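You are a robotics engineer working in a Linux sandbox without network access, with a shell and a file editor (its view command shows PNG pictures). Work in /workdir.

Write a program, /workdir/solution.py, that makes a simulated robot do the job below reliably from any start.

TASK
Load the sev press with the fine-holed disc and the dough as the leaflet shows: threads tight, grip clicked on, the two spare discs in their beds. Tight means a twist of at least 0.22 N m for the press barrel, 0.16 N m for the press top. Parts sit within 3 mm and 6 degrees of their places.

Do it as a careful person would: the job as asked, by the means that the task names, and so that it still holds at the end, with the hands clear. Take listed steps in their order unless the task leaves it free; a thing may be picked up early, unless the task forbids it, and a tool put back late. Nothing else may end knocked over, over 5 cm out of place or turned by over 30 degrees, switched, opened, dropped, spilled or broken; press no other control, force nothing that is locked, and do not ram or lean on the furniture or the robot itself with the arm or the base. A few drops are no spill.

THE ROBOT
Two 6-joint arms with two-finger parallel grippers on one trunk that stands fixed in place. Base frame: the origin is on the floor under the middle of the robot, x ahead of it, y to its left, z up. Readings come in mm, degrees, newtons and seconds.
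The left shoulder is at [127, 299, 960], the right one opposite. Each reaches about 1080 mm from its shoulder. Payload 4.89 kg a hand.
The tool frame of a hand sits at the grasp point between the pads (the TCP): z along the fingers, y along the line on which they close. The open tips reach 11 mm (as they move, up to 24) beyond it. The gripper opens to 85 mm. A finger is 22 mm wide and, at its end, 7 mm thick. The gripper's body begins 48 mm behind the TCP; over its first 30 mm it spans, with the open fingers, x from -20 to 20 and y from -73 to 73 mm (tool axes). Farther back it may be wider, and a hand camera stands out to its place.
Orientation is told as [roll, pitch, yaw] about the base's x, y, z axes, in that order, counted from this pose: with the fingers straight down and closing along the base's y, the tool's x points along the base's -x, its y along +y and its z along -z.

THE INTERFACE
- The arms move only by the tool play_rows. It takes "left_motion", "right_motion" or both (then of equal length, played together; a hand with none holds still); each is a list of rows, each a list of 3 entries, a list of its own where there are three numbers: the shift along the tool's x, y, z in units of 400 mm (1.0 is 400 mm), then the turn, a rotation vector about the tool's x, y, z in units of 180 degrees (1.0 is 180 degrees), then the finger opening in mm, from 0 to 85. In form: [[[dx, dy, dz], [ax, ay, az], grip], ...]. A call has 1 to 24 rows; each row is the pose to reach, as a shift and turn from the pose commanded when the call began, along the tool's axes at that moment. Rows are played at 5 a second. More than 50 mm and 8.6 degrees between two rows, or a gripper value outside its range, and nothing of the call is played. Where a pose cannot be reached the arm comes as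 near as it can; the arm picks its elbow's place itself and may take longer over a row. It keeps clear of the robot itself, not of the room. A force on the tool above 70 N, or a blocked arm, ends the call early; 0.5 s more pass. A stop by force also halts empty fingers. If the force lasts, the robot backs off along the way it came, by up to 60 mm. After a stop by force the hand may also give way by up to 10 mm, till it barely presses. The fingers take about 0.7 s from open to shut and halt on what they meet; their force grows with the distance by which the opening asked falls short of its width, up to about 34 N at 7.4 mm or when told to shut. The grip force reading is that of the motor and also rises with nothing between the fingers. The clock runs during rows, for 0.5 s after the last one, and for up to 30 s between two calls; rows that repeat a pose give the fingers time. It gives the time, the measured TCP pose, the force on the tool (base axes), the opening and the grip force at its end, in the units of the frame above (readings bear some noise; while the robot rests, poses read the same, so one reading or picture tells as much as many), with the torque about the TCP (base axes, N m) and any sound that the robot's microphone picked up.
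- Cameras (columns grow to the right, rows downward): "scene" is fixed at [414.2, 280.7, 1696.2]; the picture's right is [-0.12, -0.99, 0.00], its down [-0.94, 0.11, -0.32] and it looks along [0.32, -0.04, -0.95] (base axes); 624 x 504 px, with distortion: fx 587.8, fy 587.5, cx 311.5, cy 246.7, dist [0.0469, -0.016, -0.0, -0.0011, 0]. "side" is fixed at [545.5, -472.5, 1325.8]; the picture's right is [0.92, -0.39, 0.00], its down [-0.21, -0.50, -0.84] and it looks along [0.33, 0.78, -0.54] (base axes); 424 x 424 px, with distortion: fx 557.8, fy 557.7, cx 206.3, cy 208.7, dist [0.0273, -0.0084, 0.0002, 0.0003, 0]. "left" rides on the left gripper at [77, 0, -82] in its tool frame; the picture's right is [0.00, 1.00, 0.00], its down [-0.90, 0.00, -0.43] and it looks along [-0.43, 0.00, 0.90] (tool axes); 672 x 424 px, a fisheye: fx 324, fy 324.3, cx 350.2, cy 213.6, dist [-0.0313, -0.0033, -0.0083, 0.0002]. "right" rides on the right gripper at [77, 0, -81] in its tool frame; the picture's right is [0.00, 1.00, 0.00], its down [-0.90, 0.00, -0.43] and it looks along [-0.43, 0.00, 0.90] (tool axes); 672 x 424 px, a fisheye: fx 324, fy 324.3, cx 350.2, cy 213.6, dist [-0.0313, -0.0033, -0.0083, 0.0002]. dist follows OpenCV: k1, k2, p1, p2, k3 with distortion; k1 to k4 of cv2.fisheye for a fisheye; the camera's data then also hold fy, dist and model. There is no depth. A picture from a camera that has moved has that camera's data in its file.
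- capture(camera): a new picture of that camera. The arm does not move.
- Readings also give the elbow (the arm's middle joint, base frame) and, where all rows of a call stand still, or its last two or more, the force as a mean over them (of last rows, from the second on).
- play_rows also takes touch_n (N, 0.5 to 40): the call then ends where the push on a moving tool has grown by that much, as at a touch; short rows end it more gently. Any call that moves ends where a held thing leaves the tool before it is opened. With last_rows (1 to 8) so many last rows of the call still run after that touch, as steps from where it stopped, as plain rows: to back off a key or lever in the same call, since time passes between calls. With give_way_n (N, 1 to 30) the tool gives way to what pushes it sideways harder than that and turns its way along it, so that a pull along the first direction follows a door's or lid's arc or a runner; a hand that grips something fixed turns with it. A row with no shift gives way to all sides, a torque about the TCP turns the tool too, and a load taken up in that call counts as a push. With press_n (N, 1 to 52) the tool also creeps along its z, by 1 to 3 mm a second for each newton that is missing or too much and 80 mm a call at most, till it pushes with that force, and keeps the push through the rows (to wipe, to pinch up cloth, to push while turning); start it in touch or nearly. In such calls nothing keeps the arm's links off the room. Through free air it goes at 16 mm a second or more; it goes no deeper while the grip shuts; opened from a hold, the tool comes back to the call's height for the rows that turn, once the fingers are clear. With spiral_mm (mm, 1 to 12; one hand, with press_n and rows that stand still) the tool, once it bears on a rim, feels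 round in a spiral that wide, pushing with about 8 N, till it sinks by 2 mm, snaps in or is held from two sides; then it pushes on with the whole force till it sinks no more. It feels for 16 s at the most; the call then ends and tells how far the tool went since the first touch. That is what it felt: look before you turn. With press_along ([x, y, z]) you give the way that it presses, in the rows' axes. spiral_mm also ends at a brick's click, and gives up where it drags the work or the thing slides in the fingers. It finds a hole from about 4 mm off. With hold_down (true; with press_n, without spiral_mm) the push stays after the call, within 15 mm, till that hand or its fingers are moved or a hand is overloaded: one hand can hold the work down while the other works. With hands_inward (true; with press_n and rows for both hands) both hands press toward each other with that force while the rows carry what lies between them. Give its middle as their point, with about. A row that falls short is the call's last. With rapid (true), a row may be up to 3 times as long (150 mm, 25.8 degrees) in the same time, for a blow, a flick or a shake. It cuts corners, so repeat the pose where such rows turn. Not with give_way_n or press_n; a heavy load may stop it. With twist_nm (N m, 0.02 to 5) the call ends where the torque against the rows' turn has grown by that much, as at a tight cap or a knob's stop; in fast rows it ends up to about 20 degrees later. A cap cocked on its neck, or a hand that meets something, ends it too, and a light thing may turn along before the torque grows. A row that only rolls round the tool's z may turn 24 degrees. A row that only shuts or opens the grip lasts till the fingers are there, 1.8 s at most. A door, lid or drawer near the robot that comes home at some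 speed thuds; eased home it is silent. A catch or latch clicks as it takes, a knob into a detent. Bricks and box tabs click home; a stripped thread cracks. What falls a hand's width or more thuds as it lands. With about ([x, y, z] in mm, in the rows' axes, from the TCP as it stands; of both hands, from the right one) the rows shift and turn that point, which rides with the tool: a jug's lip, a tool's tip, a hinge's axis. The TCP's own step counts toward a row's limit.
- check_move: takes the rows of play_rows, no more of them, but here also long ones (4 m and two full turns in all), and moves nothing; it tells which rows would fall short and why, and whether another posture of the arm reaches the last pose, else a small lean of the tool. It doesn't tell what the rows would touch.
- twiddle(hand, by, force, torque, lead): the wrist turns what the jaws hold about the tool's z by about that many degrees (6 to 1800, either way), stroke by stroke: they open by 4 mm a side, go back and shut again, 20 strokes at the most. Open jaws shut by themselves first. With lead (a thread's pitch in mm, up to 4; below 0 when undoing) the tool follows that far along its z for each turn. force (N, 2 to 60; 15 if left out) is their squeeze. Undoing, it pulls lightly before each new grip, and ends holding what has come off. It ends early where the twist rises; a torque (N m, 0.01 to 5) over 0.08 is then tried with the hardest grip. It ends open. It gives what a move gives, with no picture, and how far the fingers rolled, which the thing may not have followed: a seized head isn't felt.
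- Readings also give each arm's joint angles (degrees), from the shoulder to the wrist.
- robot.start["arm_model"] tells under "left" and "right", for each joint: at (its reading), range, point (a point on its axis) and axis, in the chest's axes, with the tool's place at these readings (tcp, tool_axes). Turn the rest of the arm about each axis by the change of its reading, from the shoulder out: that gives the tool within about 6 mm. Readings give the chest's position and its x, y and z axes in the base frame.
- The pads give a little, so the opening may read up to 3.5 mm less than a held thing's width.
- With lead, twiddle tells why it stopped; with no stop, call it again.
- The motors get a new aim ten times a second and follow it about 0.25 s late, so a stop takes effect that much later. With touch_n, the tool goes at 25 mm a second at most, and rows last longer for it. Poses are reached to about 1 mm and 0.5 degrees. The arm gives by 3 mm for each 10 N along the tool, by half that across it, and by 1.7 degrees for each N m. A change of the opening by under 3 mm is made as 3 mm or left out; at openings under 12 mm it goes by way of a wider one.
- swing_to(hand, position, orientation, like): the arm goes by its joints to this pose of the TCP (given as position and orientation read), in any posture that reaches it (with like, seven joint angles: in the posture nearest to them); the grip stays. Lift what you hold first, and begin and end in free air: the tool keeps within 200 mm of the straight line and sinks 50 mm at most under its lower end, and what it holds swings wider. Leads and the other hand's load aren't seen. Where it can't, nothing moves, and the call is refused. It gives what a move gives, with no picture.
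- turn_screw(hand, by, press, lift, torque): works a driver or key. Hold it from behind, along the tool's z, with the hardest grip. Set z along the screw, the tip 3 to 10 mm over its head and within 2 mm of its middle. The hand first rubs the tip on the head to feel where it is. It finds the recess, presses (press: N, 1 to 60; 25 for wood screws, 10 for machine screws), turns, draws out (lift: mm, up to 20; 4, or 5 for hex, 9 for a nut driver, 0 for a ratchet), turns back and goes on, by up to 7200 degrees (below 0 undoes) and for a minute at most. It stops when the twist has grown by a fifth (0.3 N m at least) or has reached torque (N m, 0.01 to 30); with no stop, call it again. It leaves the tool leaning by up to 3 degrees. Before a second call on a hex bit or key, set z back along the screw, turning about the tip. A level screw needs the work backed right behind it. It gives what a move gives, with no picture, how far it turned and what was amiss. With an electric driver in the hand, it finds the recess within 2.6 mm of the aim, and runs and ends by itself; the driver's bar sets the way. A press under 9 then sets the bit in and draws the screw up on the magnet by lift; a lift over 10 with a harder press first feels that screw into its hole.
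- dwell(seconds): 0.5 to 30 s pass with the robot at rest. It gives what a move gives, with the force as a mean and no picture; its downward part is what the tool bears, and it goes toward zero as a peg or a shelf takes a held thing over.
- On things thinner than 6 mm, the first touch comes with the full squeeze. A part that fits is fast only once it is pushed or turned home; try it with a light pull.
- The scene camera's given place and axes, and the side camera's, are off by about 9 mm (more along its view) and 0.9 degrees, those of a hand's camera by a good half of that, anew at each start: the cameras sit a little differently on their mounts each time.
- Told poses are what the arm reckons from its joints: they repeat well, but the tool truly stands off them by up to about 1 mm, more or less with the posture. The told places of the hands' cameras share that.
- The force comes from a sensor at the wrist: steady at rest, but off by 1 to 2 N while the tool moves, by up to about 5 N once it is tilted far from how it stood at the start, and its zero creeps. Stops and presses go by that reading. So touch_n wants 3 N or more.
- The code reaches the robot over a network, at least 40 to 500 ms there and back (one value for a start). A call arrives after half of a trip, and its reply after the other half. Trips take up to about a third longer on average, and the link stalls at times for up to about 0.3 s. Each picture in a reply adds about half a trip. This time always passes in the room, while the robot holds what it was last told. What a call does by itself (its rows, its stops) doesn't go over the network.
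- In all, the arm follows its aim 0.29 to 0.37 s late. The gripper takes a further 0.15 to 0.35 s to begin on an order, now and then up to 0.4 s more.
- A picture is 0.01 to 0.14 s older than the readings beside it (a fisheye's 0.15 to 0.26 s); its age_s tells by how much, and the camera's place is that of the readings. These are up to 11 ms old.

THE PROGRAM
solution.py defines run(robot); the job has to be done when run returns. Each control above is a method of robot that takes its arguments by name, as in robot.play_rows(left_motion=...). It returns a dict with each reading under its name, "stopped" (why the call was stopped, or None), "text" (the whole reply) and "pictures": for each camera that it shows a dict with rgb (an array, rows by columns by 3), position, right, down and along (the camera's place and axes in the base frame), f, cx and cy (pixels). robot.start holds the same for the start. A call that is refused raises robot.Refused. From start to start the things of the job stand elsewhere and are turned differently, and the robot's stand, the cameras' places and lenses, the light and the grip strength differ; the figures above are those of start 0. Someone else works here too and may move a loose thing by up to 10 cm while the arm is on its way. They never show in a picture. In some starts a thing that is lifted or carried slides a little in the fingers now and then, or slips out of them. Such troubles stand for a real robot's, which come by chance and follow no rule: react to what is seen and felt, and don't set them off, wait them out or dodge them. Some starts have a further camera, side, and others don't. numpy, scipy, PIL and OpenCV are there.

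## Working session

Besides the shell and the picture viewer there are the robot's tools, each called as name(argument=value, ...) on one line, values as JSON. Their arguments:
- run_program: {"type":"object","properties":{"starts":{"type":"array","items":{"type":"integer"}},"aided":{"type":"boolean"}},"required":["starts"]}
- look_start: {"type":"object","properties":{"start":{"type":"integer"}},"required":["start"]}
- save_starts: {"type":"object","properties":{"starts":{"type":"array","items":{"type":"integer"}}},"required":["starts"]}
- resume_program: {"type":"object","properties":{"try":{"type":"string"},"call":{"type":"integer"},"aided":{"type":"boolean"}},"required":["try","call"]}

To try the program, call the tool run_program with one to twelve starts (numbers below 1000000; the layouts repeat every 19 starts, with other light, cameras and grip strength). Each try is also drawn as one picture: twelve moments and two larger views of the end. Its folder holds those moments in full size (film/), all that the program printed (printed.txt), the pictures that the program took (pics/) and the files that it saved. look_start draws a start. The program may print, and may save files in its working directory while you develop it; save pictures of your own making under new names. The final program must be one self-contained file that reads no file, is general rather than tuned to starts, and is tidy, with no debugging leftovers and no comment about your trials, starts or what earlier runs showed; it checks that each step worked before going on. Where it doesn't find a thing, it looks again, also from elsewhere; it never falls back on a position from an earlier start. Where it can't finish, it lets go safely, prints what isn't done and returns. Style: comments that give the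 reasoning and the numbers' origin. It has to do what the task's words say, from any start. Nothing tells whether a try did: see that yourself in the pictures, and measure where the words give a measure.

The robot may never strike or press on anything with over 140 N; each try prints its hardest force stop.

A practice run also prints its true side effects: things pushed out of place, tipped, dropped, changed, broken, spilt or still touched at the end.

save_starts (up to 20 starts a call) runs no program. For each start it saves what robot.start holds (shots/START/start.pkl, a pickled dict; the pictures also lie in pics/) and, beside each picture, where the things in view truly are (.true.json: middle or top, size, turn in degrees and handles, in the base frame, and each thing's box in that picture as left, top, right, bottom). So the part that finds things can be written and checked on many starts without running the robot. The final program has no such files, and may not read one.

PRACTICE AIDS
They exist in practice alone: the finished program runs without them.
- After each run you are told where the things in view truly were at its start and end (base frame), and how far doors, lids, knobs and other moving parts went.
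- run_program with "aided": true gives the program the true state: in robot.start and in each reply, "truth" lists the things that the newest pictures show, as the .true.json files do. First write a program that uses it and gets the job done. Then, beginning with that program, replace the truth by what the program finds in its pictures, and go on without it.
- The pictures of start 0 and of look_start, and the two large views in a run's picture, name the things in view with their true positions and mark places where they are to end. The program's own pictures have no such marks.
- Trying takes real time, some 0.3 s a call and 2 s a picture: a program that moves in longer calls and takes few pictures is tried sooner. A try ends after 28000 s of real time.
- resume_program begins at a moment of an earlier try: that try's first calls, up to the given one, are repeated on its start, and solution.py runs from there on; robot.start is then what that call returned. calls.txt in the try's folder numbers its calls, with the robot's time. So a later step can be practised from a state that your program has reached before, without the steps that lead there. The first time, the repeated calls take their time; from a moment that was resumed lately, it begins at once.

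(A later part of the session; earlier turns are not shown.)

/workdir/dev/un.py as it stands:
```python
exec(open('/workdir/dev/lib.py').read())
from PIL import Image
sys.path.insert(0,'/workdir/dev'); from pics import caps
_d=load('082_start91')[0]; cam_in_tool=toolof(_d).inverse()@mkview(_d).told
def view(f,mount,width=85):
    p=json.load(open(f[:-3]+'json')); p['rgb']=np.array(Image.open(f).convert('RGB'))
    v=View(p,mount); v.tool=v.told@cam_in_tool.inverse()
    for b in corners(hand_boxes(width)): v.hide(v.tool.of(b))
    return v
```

View /workdir/tmp/a.png

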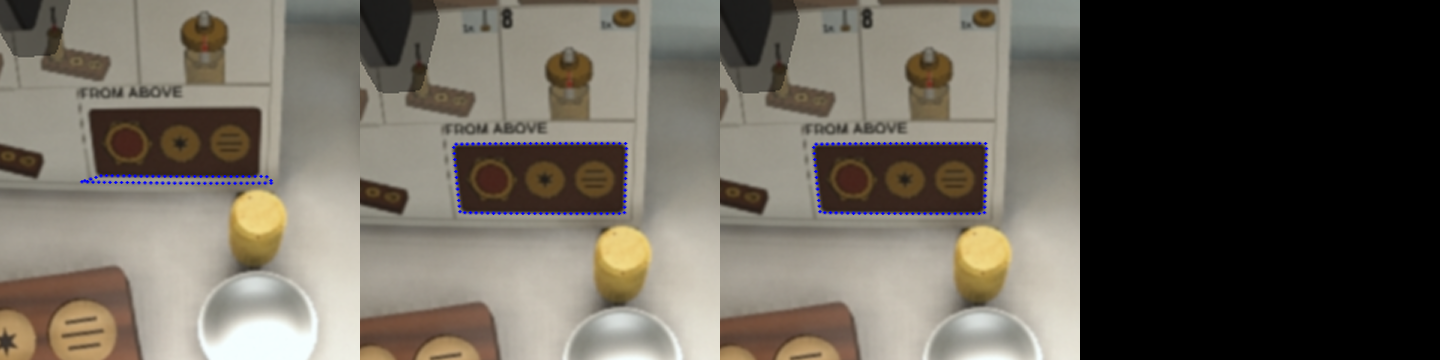

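```bash
cd /workdir && ls && wc -l src/*.py && cat dev/build.sh && cat tmp/p165.py
```

```text
__pycache__
dev
old
pics
runs
shots
solution.py
src
start0
tmp
  164 src/a_head.py
   72 src/b_parts.py
  212 src/c_view.py
  229 src/d_find.py
  103 src/e_hand.py
  223 src/f_scene.py
  552 src/g_work.py
  355 src/h_job.py
 1910 total
cd /workdir; cat src/[a-h]_*.py > solution.py; [ "$1" = dbg ] && cat dev/trace.py >> solution.py; python3 -m pyflakes solution.py 2>/dev/null; python3 -m py_compile solution.py; wc -l solution.py
exec(open('/workdir/dev/un.py').read())
run='099_start165'
D=load('100_start165'); off=D[6]['mount'][6:]; print('offset',off)
C=caps(run); mount=np.zeros(9); mount[6:]=off
vs=[view(f,mount) for n,t,f in C[:10]]
stand,m=calibrate_roughly(vs[:7],find_stand(vs[:4]))
print(stand.p,m)
ims=[]
for guess in likely_places(vs[:4],LEAFLET,resting(LEAFLET,stand.p[2]),14):
    pose,match=locate(vs[:4],LEAFLET,guess,22)
    if match>.5:
        print(pose.p,round(pose.yaw),round(match,2),over_stand(stand,middle(LEAFLET,pose)))
        if match>.62: ims.append(overlay(vs[2],[(LEAFLET,pose)],half=120,size=360))
sheet('tmp/a.png',ims,4)
```

```bash
cd /workdir && cat src/a_*.py src/b_*.py
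```

```text
"""Loads the sev press as its leaflet shows.

The left hand calibrates its camera on the stand, finds every part by fitting the part's shape to the
edges in its pictures, and looks again before each grasp and after each step. The right hand only
holds the plunger's rod while the grip is clicked on.
Lengths are in mm, angles in degrees, forces in N, all in the base frame unless said otherwise.
"""
import contextlib
import copy
import functools
import itertools
from collections import namedtuple

import cv2
import numpy as np
from scipy import ndimage
from scipy.optimize import least_squares
from scipy.spatial import cKDTree
from scipy.spatial.transform import Rotation


class Trouble(Exception):
    """A step did not go as planned."""


class NoRoom(Trouble):
    """No grasp is free and within reach."""

    def __init__(self, part):
        super().__init__(f"there is no room to take the {part.name}")
        self.part = part


class StandMoved(Trouble):
    """The stand has to be found again."""


# ---------------------------------------------------------------- poses

UP = np.array([0.0, 0.0, 1.0])


def vec(*values):
    return np.array(values, float)


def norm(v):
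    return np.linalg.norm(v, axis=-1)


def unit(v):
    return v / (norm(v)[..., None] + 1e-12)


def turn(rotvec):
    return Rotation.from_rotvec(rotvec, degrees=True).as_matrix()


def turn_between(a, b):
    """The rotation vector, in the axes a, that takes a to b."""
    return Rotation.from_matrix(a.T @ b).as_rotvec(degrees=True)


def wrap(angle, period=360.0):
    return (angle + period / 2) % period - period / 2


class Pose(namedtuple("Pose", "p R")):
    """A place and its axes (the columns of R)."""

    def of(self, points):
        return np.asarray(points, float) @ self.R.T + self.p

    def into(self, points):
        return (np.asarray(points, float) - self.p) @ self.R

    def __matmul__(self, other):
        return Pose(self.of(other.p), self.R @ other.R)

    def inverse(self):
        return Pose(-self.p @ self.R, self.R.T)

    def shifted(self, shift):
        return Pose(self.p + shift, self.R)

    def raised(self, height):
        return self.shifted(height * UP)

    def at_height(self, z):
        return self.raised(z - self.p[2])

    def spun(self, angle):
        return Pose(self.p, turn(angle * UP) @ self.R)

    @property
    def yaw(self):
        return np.degrees(np.arctan2(-self.R[0, 1], self.R[1, 1]))

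    @property
    def tilt(self):
        return np.degrees(np.arccos(np.clip(self.R[2, 2], -1, 1)))

    @property
    def heading(self):
        """The way that the z axis leans."""
        return np.degrees(np.arctan2(self.R[1, 2], self.R[0, 2]))

    @property
    def tipping(self):
        """The least turn that takes the vertical to the line of the z axis."""
        return turn(wrap(self.tilt, 180) * unit(np.cross(UP, self.R[:, 2])))


def upright(p, yaw=0.0):
    return Pose(np.array(p, float), turn(yaw * UP))


def line(a, b, step, sweep=8.0):
    """Poses from a to b, at most `step` mm and `sweep` degrees apart. Yaw goes the way that the wrist
    can: never through 180."""
    lean_a, lean_b = a.spun(-a.yaw).R, b.spun(-b.yaw).R
    lean, yaw = turn_between(lean_a, lean_b), b.yaw - a.yaw
    count = int(max(norm(b.p - a.p) / step, np.hypot(norm(lean), yaw) / sweep)) + 1
    return [Pose(a.p + t * (b.p - a.p), lean_a @ turn(t * lean)).spun(a.yaw + t * yaw)
            for t in np.linspace(0, 1, count + 1)]


FINGERS_DOWN = np.diag([-1.0, 1.0, -1.0])


def tool_axes(yaw, lean=0.0):
    """Fingers down; with a positive lean they point away from the camera's side of the hand."""
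    return turn(yaw * UP) @ turn(vec(0, -lean, 0)) @ FINGERS_DOWN


def tip_reach(opening):
    """How far the tips stand beyond the TCP: they swing on 57 mm links, from 11 (open) to 24."""
    return np.sqrt(57.1 ** 2 - (opening / 2 - 4.9) ** 2) - 32.5


def hand_boxes(opening):
    """Fingers, links and body of the gripper as (low corner, high corner) in the tool's axes."""
    half, tip = opening / 2, tip_reach(opening)
    one_side = [((-11, half, tip - 16), (11, half + 9, tip)),
                ((-11, half, tip - 38), (11, half + 16, tip - 16)),
                ((-20, half + 2, tip - 62), (20, half + 32, tip - 36)),
                ((-20, 0, -85), (20, 73, tip - 62))]
    other_side = [((a[0], -b[1], a[2]), (b[0], -a[1], b[2])) for a, b in one_side]
    return np.array(one_side + other_side + [((-38, -42, -150), (38, 42, -68))], float)


def corners(boxes):
    return np.array([list(itertools.product(*box.T)) for box in boxes])


def gap_to(boxes, points):
    low, high = boxes.transpose(1, 0, 2)
    return norm(points[:, None] - np.clip(points[:, None], low, high)).min(initial=np.inf)


def tips_height(tool, opening):
    return tool.of(corners(hand_boxes(opening)))[..., 2].min()


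# ---------------------------------------------------------------- the parts' shapes

def circle(radius, z, x=0.0, y=0.0, corners=48):
    a = np.arange(corners) * 2 * np.pi / corners
    return np.c_[x + radius * np.cos(a), y + radius * np.sin(a), np.full(corners, float(z))]


def hexagon(across_flats, z, x=0.0):
    return circle(across_flats / np.sqrt(3), z, x, corners=6)


def lathe(*profile):
    """A convex round solid from (radius, height) pairs."""
    return np.vstack([circle(radius, z) for radius, z in profile])


def slab(length, width, heights, corner):
    return np.vstack([circle(corner, z, i * (length / 2 - corner), j * (width / 2 - corner), 16)
                      for z in heights for i in (-1, 1) for j in (-1, 1)])


def on_leaflet(across, up):
    """Points of the leaflet's face, which leans back by 35 degrees from its foot."""
    return np.array([(a, u, 0.0) for a in across for u in up]) @ turn(vec(55, 0, 0)).T + 2 * UP


# A part's origin is the middle of its underside. It is a union of convex solids, whose outline
# shows in a picture, with recesses whose edges show too; these open upwards (1) or downwards (-1).
# A turn by `period` about its axis leaves it the same; that is 0 if it is round. Sizes are the kit's own.
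Recess = namedtuple("Recess", "rim depth opens", defaults=(0.0, 1))
Part = namedtuple("Part", "name solids recesses period", defaults=((), 0))

TABLE_HEIGHT = 740.0  # nominal; it is measured along with the camera's mount
STAND_LENGTH, STAND_WIDTH, STAND_HEIGHT, POCKET_DEPTH, BED_DEPTH = 214.0, 96.0, 28.0, 7.0, 4.0
POCKET_X, BED_X = -62.0, {"star": 6.0, "slotted": 68.0}
DISC_HEIGHT = 2.4
BOARD_WIDTH, BOARD_HEIGHT, POST_RADIUS, POST_HEIGHT = 46.0, 10.0, 16.5, 20.0  # the discs come on a board's posts
RING_HEIGHT, LIP_HEIGHT = 18.4, 3.4
BARREL_HEIGHT, DOUGH_HEIGHT, PLUNGER_HEIGHT, TOP_HEIGHT, GRIP_HEIGHT = 105.0, 60.0, 110.0, 26.0, 38.0

STAND = Part("stand", [slab(STAND_LENGTH, STAND_WIDTH, (0, STAND_HEIGHT), 8)],
             [Recess(hexagon(58.7, STAND_HEIGHT - 0.4, POCKET_X), POCKET_DEPTH - 1.4)]
             + [Recess(circle(25.9, STAND_HEIGHT - 0.4, x), BED_DEPTH - 0.6) for x in BED_X.values()], 360)
DISCS = {kind: Part(f"{kind} disc", [circle(24.6, DISC_HEIGHT)], (), period)
         for kind, period in (("star", 60), ("slotted", 180), ("fine-holed", 0))}
RING = Part("ring", [np.vstack([hexagon(57, 0), hexagon(57, 9)]), lathe((28.3, 9), (28.3, RING_HEIGHT))],
            [Recess(circle(20, LIP_HEIGHT), LIP_HEIGHT)], 60)
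BARREL = Part("barrel", [lathe((24.7, 0), (24.7, BARREL_HEIGHT))],
              [Recess(circle(22.3, 0), opens=-1), Recess(circle(22.3, BARREL_HEIGHT))])
DOUGH = Part("dough", [lathe((17, 0), (19.5, 4.5), (20.3, 30), (19.5, 57.5), (15.5, DOUGH_HEIGHT))])
SQUEEZED_DOUGH = DOUGH._replace(solids=[DOUGH.solids[0] * (1, 0.92, 1)])
PLUNGER = Part("plunger", [lathe((21.5, 0), (21.5, 6)), lathe((6, 6), (6, 108), (4.5, PLUNGER_HEIGHT))])
TOP = Part("top", [lathe((28.8, 0), (28.8, 12), (27.8, 15)), lathe((11, 13), (11, TOP_HEIGHT))],
           [Recess(circle(26.2, -0.5), opens=-1), Recess(circle(7.7, 11), opens=-1),
            Recess(circle(6.8, TOP_HEIGHT - 0.5))])
GRIP = Part("grip", [lathe((13.7, 0), (13.7, 14)),
                     lathe((13.7, 14), (21, 21), (21, 29), (18, 34), (12, 37), (4, GRIP_HEIGHT))])
# The leaflet is as white as the table, so it is found by the dark plan in its lower right corner.
LEAFLET = Part("leaflet", [on_leaflet((-70, 70), (15, 76))], (), 360)
LEAFLET_FACE = on_leaflet(np.arange(-340, 85, 12), np.arange(0, 325, 12))


def body(part):
    return np.vstack(part.solids)


def above(part, height):
    """What shows of a part that is sunk in a seat up to this height."""
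    return part._replace(solids=[np.maximum(solid, (-np.inf, -np.inf, height))
                                 for solid in part.solids if solid[:, 2].max() > height])
```

```bash
cd /workdir && cat src/c_*.py src/d_*.py
```

```text
# ---------------------------------------------------------------- pictures and shape fitting

def sample(image, pixels, how=cv2.INTER_LINEAR):
    pixels = pixels.astype(np.float32)
    return cv2.remap(image, pixels[..., 0], pixels[..., 1], how)


class View:
    """One picture with its camera. `mount` corrects the told pose: a shift and a turn in the camera's
    axes, then a shift in the base's. A camera's pictures share it, so a calibration reaches them all."""

    def __init__(self, picture, mount):
        axes = np.array([picture["right"], picture["down"], picture["along"]], float).T
        self.told = Pose(vec(*picture["position"]), Rotation.from_matrix(axes).as_matrix())
        self.mount = mount
        self.focal = vec(picture["f"], picture.get("fy", picture["f"]))
        self.centre = vec(picture["cx"], picture["cy"])
        self.dist = np.array(picture.get("dist", np.zeros(5)), float)
        self.fisheye = picture.get("model") == "fisheye"
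        self.rgb = cv2.GaussianBlur(np.asarray(picture["rgb"], np.float32), (0, 0), 0.7)
        self.usable = np.zeros(self.rgb.shape[:2], np.float32)
        self.usable[4:-4, 4:-4] = 1
        if self.fisheye:  # the lens's image circle ends about 60 degrees off its axis
            rows, columns = np.indices(self.usable.shape)
            self.usable[np.hypot(columns - self.centre[0], rows - self.centre[1]) > self.focal[0]] = 0
        # Every part is redder than it is blue, measured against the white table: the picture's bright pixels.
        colours = self.rgb[self.usable > 0]
        ranked = colours[np.argsort(colours.sum(1))]
        red, green, blue = np.moveaxis(self.rgb / np.median(ranked[len(ranked) * 6 // 10:], 0), -1, 0)
        self.warmth = (red - blue) / (red + 0.1)
        self.redness, self.yellowness = (red - green) / (red + 0.1), (green - blue) / (green + 0.1)

    def contrast(self):
        """The steepest relative change of colour near each pixel."""
        return ndimage.maximum_filter(edge_strength(np.log(self.rgb + 20)), 7)

    @property
    def camera(self):
        return self.told.shifted(self.mount[6:]) @ Pose(self.mount[:3], turn(self.mount[3:6]))

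    def project(self, points):
        x, y, z = np.moveaxis(self.camera.into(points), -1, 0)
        k = self.dist
        if self.fisheye:
            r = np.hypot(x, y) + 1e-9
            t = np.minimum(np.arctan2(r, z), 1.4)
            scale = t * np.polyval([k[3], k[2], k[1], k[0], 1], t * t) / r
            u, v = x * scale, y * scale
        else:
            x, y = np.clip(x / z, -1.2, 1.2), np.clip(y / z, -1.2, 1.2)
            r2 = x * x + y * y
            scale = np.polyval([k[4], k[1], k[0], 1], r2)
            u = x * scale + 2 * k[2] * x * y + k[3] * (r2 + 2 * x * x)
            v = y * scale + k[2] * (r2 + 2 * y * y) + 2 * k[3] * x * y
        return np.stack([u, v], -1) * self.focal + self.centre

    def hide(self, solid, margin=5):
        """Ignore the pixels that a convex solid covers."""
        hull = cv2.convexHull(np.round(self.project(solid)).astype(np.int32))
        cv2.fillConvexPoly(self.usable, hull, 0)
        cv2.polylines(self.usable, [hull], True, 0, 2 * margin)

    def outline(self, part, pose, spacing=2.5):
        """Points of the part's visible edges, `spacing` pixels apart, and their outward normals
        in the picture."""
        eye = self.camera.p
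        ahead = unit(pose.p - eye)
        across = unit(np.cross(self.camera.R[:, 1], ahead))
        pinhole = Pose(eye, np.c_[across, np.cross(ahead, across), ahead])

        def flat(points):  # a pinhole view, in which straight edges stay straight
            q = pinhole.into(points)
            return q[:, :2] / q[:, 2:] * self.focal[0]

        def trace(loop):
            loop = np.vstack([loop, loop[:1]])
            length = np.r_[0, np.cumsum(norm(np.diff(flat(loop), axis=0)))]
            marks = np.arange(spacing / 2, length[-1] - 0.1, spacing)
            return [np.stack([np.interp(marks + d, length, c) for c in loop.T], 1) for d in (0, 0.1)]

        solids = [pose.of(solid) for solid in part.solids]
        loops = [s[cv2.convexHull(flat(s).astype(np.float32), returnPoints=False)[:, 0]] for s in solids]
        pairs = []
        for loop in loops:
            points, onward = trace(loop)
            for other in (flat(o).astype(np.float32) for o in loops if o is not loop):
                shows = np.array([cv2.pointPolygonTest(other, tuple(q), True) < -0.5 for q in flat(points)], bool)
                points, onward = points[shows], onward[shows]
            pairs.append((points, onward))
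        for rim, depth, opens in part.recesses:
            if (pose.into(eye)[2] - rim[0, 2]) * opens < 0:  # away from the camera
                continue
            # Where the recess's wall faces the camera, the clear edge is the one at the wall's foot.
            points, onward = trace(pose.of(rim))
            faces = np.sum(np.cross(pose.R[:, 2], onward - points) * (eye - points), 1) > 0
            sink = np.outer(faces, depth * pose.R[:, 2])
            pairs.append((points - sink, onward - sink))
        points, onward = (np.vstack(column) for column in zip(*pairs))
        along = unit(self.project(onward) - self.project(points))
        return points, np.c_[along[:, 1], -along[:, 0]]

    def nearest_edges(self, pixels, normals, reach):
        """Along each normal, the offset of the strongest colour step within reach, and its height."""
        offsets = np.arange(-reach - 0.75, reach + 0.76, 0.25)
        profile = sample(self.rgb, pixels[:, None] + offsets[:, None] * normals[:, None], cv2.INTER_CUBIC)
        step = norm(profile[:, 4:] - profile[:, :-4])
        before, here, after = step[:, :-2], step[:, 1:-1], step[:, 2:]
        peaks = here * ((here >= before) & (here > after))
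        best = np.argmax(peaks * np.exp(-0.5 * (offsets[3:-3] / reach) ** 2), 1)
        a, b, c, height = (x[np.arange(len(best)), best] for x in (before, here, after, peaks))
        return offsets[3:-3][best] + 0.125 * np.clip((c - a) / (2 * b - a - c + 1e-6), -1, 1), height


# Which of a pose's six freedoms (shift x, y, z, turn x, y, z) a fit may use.
SLIDE, SLIDE_SPIN, SHIFT, SHIFT_SPIN = (np.eye(6)[axes] for axes in ([0, 1], [0, 1, 5], [0, 1, 2], [0, 1, 2, 5]))


def fit(views, part, pose, freedoms, reaches=(5, 3, 2, 2), calibrate=False, least_shown=0.0):
    """Moves the pose, and with `calibrate` the camera's mount, till the part's edges lie on the
    pictures' edges. Gives the pose and the share of visible edge points that match within a pixel.
    Of all the points, the share `least_shown` counts as visible in any case."""
    count, match = len(freedoms), 0.0
    for reach in reaches:
        slopes, misses, visible, total = [], [], 0, 0
        for view in views:
            points, normals = view.outline(part, pose)
            pixels = view.project(points)
            miss, height = view.nearest_edges(pixels, normals, reach)
            shows = sample(view.usable, pixels[None])[0] > 0.99
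            visible, total = visible + shows.sum(), total + len(shows)
            keep = shows & (height > 5)  # grey levels per pixel: above the cameras' grain
            slope = np.stack([np.sum((view.project(points + 0.1 * e) - pixels) * normals, 1) * 10
                              for e in np.eye(3)], 1)
            columns = np.c_[slope, np.radians(np.cross(points - pose.p, slope))] @ freedoms.T
            if calibrate:
                eye, axes = view.camera
                columns = np.c_[columns, -slope @ axes, -np.radians(np.cross(points - eye, slope)) @ axes]
            slopes.append(columns[keep])
            misses.append(miss[keep])
        slopes, misses = np.vstack(slopes), np.concatenate(misses)
        if len(misses) < 10:
            return pose, 0.0
        step = np.zeros(slopes.shape[1])
        for scale in np.geomspace(reach, max(0.5, reach / 5), 6):  # ever harder on stray edges
            weighted = slopes.T / (1 + ((misses - slopes @ step) / scale) ** 2)
            step = np.linalg.solve(weighted @ slopes + 0.05 * np.eye(len(step)), weighted @ misses)
        change = step[:count] @ freedoms
        pose = Pose(pose.p + change[:3], turn(change[3:]) @ pose.R)
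        if calibrate:
            views[0].mount[:6] += step[count:]
        match = np.sum(np.abs(misses - slopes @ step) < 1) / max(visible, least_shown * total)
    return pose, match


def search(views, part, poses, radius, pitch=1.5, ways=np.eye(3)[:2]):
    """The poses, each shifted along these ways by up to `radius`: first the one whose edges match best,
    then the best elsewhere, and so on."""
    steps = np.arange(-(radius // pitch), radius // pitch + 1) * pitch
    shifts = np.array([s for s in itertools.product(steps, repeat=len(ways)) if norm(s) <= radius]) @ ways
    scores = np.zeros((len(poses), len(shifts)))
    for view, (index, pose) in itertools.product(views, enumerate(poses)):
        half = max(1.2, 0.7 * pitch * view.focal[0] / norm(pose.p - view.camera.p))
        points, normals = view.outline(part, pose, max(5, 2 * half))
        pixels = view.project(points + shifts[:, None])
        step = norm(sample(view.rgb, pixels + half * normals) - sample(view.rgb, pixels - half * normals))
        # Steps count up to 40 grey levels, so that a whole outline beats a piece of a stark one.
        scores[index] += np.where(sample(view.usable, pixels) > 0.99, np.minimum(step, 40), 15).mean(1)
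    while scores.any():
        index, shift = np.unravel_index(scores.argmax(), scores.shape)
        yield poses[index].shifted(shifts[shift])
        scores[:, norm(shifts - shifts[shift]) < 15] = 0


def disc_pattern(kind):
    """The edges of a disc's openings, drawn at 4 pixels a mm round the picture's middle."""
    if kind == "star":
        shapes = [circle(1, 0, corners=12)[:, :2] * np.tile([5.0, 11.5], 6)[:, None]]
    elif kind == "slotted":
        shapes = [vec((-x, y - 1.2), (x, y - 1.2), (x, y + 1.2), (-x, y + 1.2))
                  for x, y in ((12, -10), (16, 0), (12, 10))]
    else:
        shapes = [circle(0.9, 0, x, y, 8)[:, :2]
                  for n in range(5) for x, y, _ in circle(4.5 * n, 0, corners=max(1, 6 * n))]
    drawing = np.zeros((169, 169), np.uint8)
    cv2.fillPoly(drawing, [np.round((s * 4 + 84) * 16).astype(np.int32) for s in shapes], 255, cv2.LINE_AA, 4)
    return edge_strength(cv2.GaussianBlur(drawing.astype(np.float32), (0, 0), 1.5))


def edge_strength(image):
    squares = sum(cv2.Sobel(image, cv2.CV_32F, *order) ** 2 for order in ((1, 0), (0, 1)))
    return np.sqrt(np.atleast_3d(squares).sum(2)) / 8


def read_disc(view, pose):
    """Which disc lies at the pose: the part, its pose turned like its pattern, and the likeness."""
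    x, y = np.meshgrid(*[np.arange(-84, 85) / 4] * 2)
    pixels = view.project(pose.of(np.stack([x, y, np.full_like(x, DISC_HEIGHT - 0.5)], -1)))
    inside = (np.hypot(x, y) < 20.5) & (sample(view.usable, pixels) > 0.99)
    if inside.sum() < 5000:  # a quarter of the face
        return None, pose, 0.0
    seen = np.sqrt(edge_strength(sample(view.rgb, pixels))[inside])
    guesses = []
    for kind, disc in DISCS.items():
        pattern, period = np.sqrt(disc_pattern(kind)), disc.period or 60
        for angle in range(-period // 2, period // 2):
            turned = cv2.warpAffine(pattern, cv2.getRotationMatrix2D((84, 84), -angle, 1), (169, 169))
            guesses.append((np.corrcoef(seen, turned[inside])[0, 1], kind, angle))
    likeness, kind, angle = max(guesses)
    return DISCS[kind], pose @ upright((0, 0, 0), angle), likeness


# ---------------------------------------------------------------- finding things on the table

CELL = 2.0
GRID = np.stack(np.meshgrid(np.arange(520, 1200, CELL), np.arange(-220, 700, CELL), 0.0, indexing="ij"), -1)[:, :, 0]
# A part on its side has its axis this far from upright; plunger and grip rest on ends of unlike size.
LYING_TILT = {"barrel": 90.0, "dough": 90.0, "plunger": 98.6, "grip": 71.0}
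ENDS_ALIKE = ("barrel", "dough")
LEAST_MATCH = 0.62  # a part matches about 0.9 of its edges, another thing's outline about half


def is_disc(part):
    return part.name.endswith("disc")


def is_lying(part, pose):
    """Whether the part is on its side. The flat ones only ever lean on something."""
    return 45 < pose.tilt < 135 and not is_disc(part) and part is not RING


def faintness(part, pose):
    """How much less than usual the part may match: a lying plunger's steel rod mirrors the table."""
    return 0.15 * (part is PLUNGER and is_lying(part, pose))


def middle(part, pose):
    points = body(part)
    return pose.of((points.min(0) + points.max(0)) / 2)


def end_for_end(part, pose):
    """A part whose ends look alike, described with the other end as its underside."""
    return pose @ Pose(body(part)[:, 2].max() * UP, turn(vec(180, 0, 0)))


def spun_in_place(part, pose, angle):
    return pose.spun(angle).shifted(middle(part, pose) - middle(part, pose.spun(angle)))


def set_on(part, axes, z):
    """The part's pose with these axes and its lowest point at height z."""
    return Pose((z - (body(part) @ axes[2]).min() + DISC_HEIGHT * is_disc(part)) * UP, axes)  # a disc is its upper face


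def resting(part, z, tilt=0.0):
    """The part at rest on a top at height z, in all its turns, 10 degrees apart."""
    period = part.period if tilt % 180 == 0 else 180 if part.name in ENDS_ALIKE else 360
    pose = set_on(part, turn(vec(0, tilt, 0)), z) if tilt else upright(z * UP)
    return [pose.spun(yaw) for yaw in range(0, period or 1, 10)]


def table_map(views, z, measure, levels, values):
    """For each cell of the grid at height z, the mean over the views of a value given to that measure."""
    seen, total = 0.1, 0.0
    for view in views:
        pixels = view.project(GRID + z * UP)
        usable = sample(view.usable, pixels)
        total = total + usable * np.interp(sample(getattr(view, measure), pixels), levels, values)
        seen = seen + usable
    return total / seen


def likely_places(views, part, poses, count):
    """Places where the part's footprint, in one of the poses, is coloured and a band round it isn't."""
    widest = max(part.solids, key=lambda solid: np.ptp(solid[:, 0]))
    # The table's warmth stays under 0.06. Wood has 0.15 (in a glare) to 0.4, brass up to 0.7; that
    # step sets the discs off from their board. Squaring quells what only some views put in a cell.
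    wood = 0.75 if is_disc(part) else 1.0
    z = poses[0].of(widest)[:, 2].mean()
    coloured = table_map(views, z, "warmth", (0.06, 0.16, 0.4, 0.6), (0, wood, wood, 1)) ** 2
    scores = []
    for pose in poses:
        cells = (pose.of(body(part)) - middle(part, pose))[:, 1::-1] / CELL
        half = int(np.abs(cells).max()) + 8
        inside = np.zeros((2 * half + 1,) * 2, np.float32)
        cv2.fillConvexPoly(inside, cv2.convexHull(np.round(cells + half).astype(np.int32)), 1)
        band = cv2.dilate(inside, cv2.getStructuringElement(cv2.MORPH_ELLIPSE, (11, 11))) - inside
        if part is RING:  # the table shows through it
            cv2.circle(inside, (half, half), int(20 / CELL), 0, -1)
        scores.append(cv2.filter2D(coloured, -1, inside / inside.sum() - band / band.sum()))
    best, which = np.max(scores, 0), np.argmax(scores, 0)
    for _ in range(count):
        cell = np.unravel_index(best.argmax(), best.shape)
        if best[cell] < 0.05:
            return
        best[norm(GRID - GRID[cell]) < 25] = 0
        pose = poses[which[cell]]
        pose = pose.shifted((GRID[cell] - middle(part, pose)) * (1, 1, 0))
        yield pose
        if len(poses) == 36:  # a footprint hardly tells one end from the other
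            yield spun_in_place(part, pose, 180)


def locate(views, part, pose, radius=9.0):
    """The part's pose near a guess, at the same height, and how well its edges match there."""
    turns = is_lying(part, pose) or part.period and not is_disc(part)
    guesses = [spun_in_place(part, pose, angle) for angle in ((-6, -3, 0, 3, 6) if turns else (0,))]
    return fit(views, part, next(search(views, part, guesses, radius)), SLIDE_SPIN if turns else SLIDE, (3, 2, 2))


def stray_spots(views, part, table):
    """The middles of the things of the part's colour on which the views agree, largest first. The woods'
    yellowness stays under 0.3; brass has 0.4 to 0.6, the dough a little less. The grip has a redness
    of 0.3 to 0.4, the light wood 0.2."""
    cells = GRID[::2, ::2, None] + np.outer(table + np.arange(0, 160, 4), UP)
    votes = 0.0
    for view in views:
        pixels = view.project(cells.reshape(len(cells), -1, 3))
        colour = sample(view.redness + 0.13 if part is GRIP else view.yellowness, pixels)
        votes = votes + sample(view.usable, pixels) * np.interp(colour, (0.25, 0.4), (-2, 1))
    labels, count = ndimage.label(ndimage.binary_dilation(votes.reshape(cells.shape[:3]) > 1.3))
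    blobs = sorted((cells[labels == n + 1] for n in range(count)), key=len, reverse=True)
    return [blob.mean(0) for blob in blobs if 25 < np.ptp(blob[:, :2], axis=0).max() < 140]


def fallen_poses(views, part, spot, levels):
    """(match, pose), best first, for a part that has come to rest near the spot, however it lies, with
    its lowest point at one of these heights. A long part topples farther and needs finer angles."""
    size, found = np.ptp(body(part), axis=0).max(), []
    step, radius, pitch = (10, 77, 5.5) if size > 100 else (15, 50, 4.0)
    for tilt in range(0, 76 if is_disc(part) else 91 if part.name in ENDS_ALIKE else 181, step):
        yaws = np.linspace(0, 360, int(330 / step * np.sin(np.radians(tilt))) + 1, endpoint=False)
        axes = [turn(yaw * UP) @ turn(vec(0, tilt, 0)) @ turn(spin * UP)
                for yaw in yaws for spin in ((0, 20, 40) if part is RING else (0,))]
        poses = [set_on(part, R, z) for R in axes for z in levels]
        poses = [pose.shifted((spot - middle(part, pose)) * (1, 1, 0)) for pose in poses]
        guesses = itertools.islice(search(views, part, poses, radius, pitch), 4)
        found += [fit(views, part, guess, np.eye(6), (8, 5, 3, 2, 2), least_shown=0.5)[::-1] for guess in guesses]
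    found = sorted(found, key=lambda candidate: -candidate[0])[:10]
    found = [settled(views, part, *candidate, levels) for candidate in found]
    return sorted(found, key=lambda candidate: -candidate[0])


def settled(views, part, match, pose, levels):
    """Of a freely fitted pose and the nearest one that stands or lies plainly at one of the levels, the
    better one with its match. Three more freedoms raise any match by about 0.1, which is taken off.
    Where the two agree to within what a free fit errs, the part is taken to rest plainly."""
    if part.name in ENDS_ALIKE and pose.tilt > 90:
        pose = end_for_end(part, pose)
    if is_lying(part, pose):
        pose = Pose(pose.p, turn(pose.heading * UP) @ turn(vec(0, pose.tilt, 0)))
    tilt = min((0, 180, LYING_TILT.get(part.name, 90)), key=lambda tilt: abs(tilt - pose.tilt))
    axes = turn((pose.heading if tilt % 180 else pose.yaw) * UP) @ turn(vec(0, tilt, 0))
    plain = min((set_on(part, axes, z) for z in levels), key=lambda plain: abs(plain.p[2] - pose.p[2]))
    plain = locate(views, part, plain.shifted(pose.p * (1, 1, 0)))[0]
    plain, plain_match = fit(views, part, plain, SLIDE_SPIN, (2, 2), least_shown=0.5)
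    agree = abs(tilt - pose.tilt) < 3.5 and norm(middle(part, plain) - middle(part, pose)) < 2
    return max(plain_match, match - 0.1), plain if agree or plain_match > match - 0.1 else pose


def wedged_in(views, part, mouth):
    """The best pose and match of a part that sticks in a bore's mouth, at most 40 degrees from upright."""
    guesses = []
    for tilt in range(0, 41, 8):
        poses = [Pose(mouth, turn(yaw * UP) @ turn(vec(0, tilt, 0))) for yaw in range(0, 360 if tilt else 1, 20)]
        guesses.append(next(search(views, part, [pose.raised(-15) for pose in poses], 18, 3, np.eye(3))))
    return max((fit(views, part, guess, np.eye(6), (8, 5, 3, 2, 2)) for guess in guesses), key=lambda found: found[1])


def slid_to(view, part, tool, in_hand):
    """A held part's pose in the tool's axes, after it may have slid along the pads or turned on them."""
    ways, pads, believed = tool.R.T, vec(0, 0, 10), tool @ in_hand
    shifts = np.c_[ways, np.zeros((3, 3))]
    guesses = [tool @ Pose(pads, turn(vec(0, angle, 0))) @ in_hand.shifted(-pads) for angle in range(-12, 13, 2)]
    near, near_match = fit([view], part, believed, shifts, (3, 2, 2))
    seen, match = fit([view], part, next(search([view], part, guesses, 10, 1.0, ways[[0, 2]])),
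                      np.vstack([shifts, np.r_[0, 0, 0, ways[1]]]), (3, 2, 2))
    if match < near_match + 0.1:
        seen, match = near, near_match
    # One view errs by up to 2.5 mm along its rays, so only a change across them counts.
    old, new = believed.of(body(part)), seen.of(body(part))
    across = norm(np.cross(new - old, unit(old - view.camera.p))).max()
    return tool.inverse() @ seen if match > 0.7 and across > 1.6 else in_hand


def stand_in(view, guess):
    """The stand's pose and match in one view of a camera that is not yet calibrated. It may sit 20 mm
    off along its view, which puts the stand's ends a dozen pixels off."""
    pose = fit([view], STAND, next(search([view], STAND, [guess], 30, 3)), SHIFT_SPIN, (16, 12, 8, 5))[0]
    return fit([view], STAND, pose, np.eye(6))


def find_stand(views):
    """The stand's rough pose. The camera need not be calibrated, so each view judges it alone, and the
    second best counts."""
    guesses = []
    for guess in likely_places(views, STAND, resting(STAND, TABLE_HEIGHT), 4):
        pose, _ = locate(views, STAND, guess)
        guesses.append(sorted((stand_in(view, pose) for view in views), key=lambda found: found[1])[-2])
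    pose, match = max(guesses, key=lambda found: found[1], default=(None, 0))
    if match < 0.8:  # turned end for end, it still matches 0.7
        raise Trouble("the stand is not to be seen")
    return upright(pose.p, pose.yaw).at_height(TABLE_HEIGHT)


def calibrate_roughly(views, stand):
    """Finds the stand in each view alone, and then the one pose and camera mount that explain them all."""
    marks, seen = STAND.solids[0][::16], []
    for view in views:
        alone, match = stand_in(view, stand)
        if match > 0.7:
            seen.append((view, view.project(alone.of(marks))))
    if len(seen) < 4:
        raise Trouble("too few views show the stand")

    def misses(guess):
        views[0].mount[:6] = guess[4:]
        pose = stand.shifted(guess[:3]).spun(guess[3])
        return np.r_[np.ravel([view.project(pose.of(marks)) - pixels for view, pixels in seen]), guess[4:] / 10]

    best = least_squares(misses, np.zeros(10), loss="soft_l1").x
    views[0].mount[:6] = best[4:]
    return fit(views, STAND, stand.shifted(best[:3]).spun(best[3]), SHIFT_SPIN, calibrate=True)


def sightings(views, part, z, tilt=0.0):
    """(match, part, pose) for each place where the part seems to rest on a top at height z."""
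    for guess in likely_places(views, part, resting(part, z, tilt), 14):
        pose, match = locate(views, part, guess, 22 if part is LEAFLET else 9)  # a slope's footprint is vague
        if match > LEAST_MATCH:
            yield match, part, pose


def disc_sightings(views, z):
    """From afar the fine holes hardly show, so a disc without a clear star or slots is the fine one."""
    for match, disc, pose in sightings(views, DISCS["fine-holed"], z):
        read, turned, likeness = max((read_disc(view, pose) for view in views), key=lambda guess: guess[2])
        yield (match, read, turned) if likeness > 0.42 else (match, disc, pose)
```

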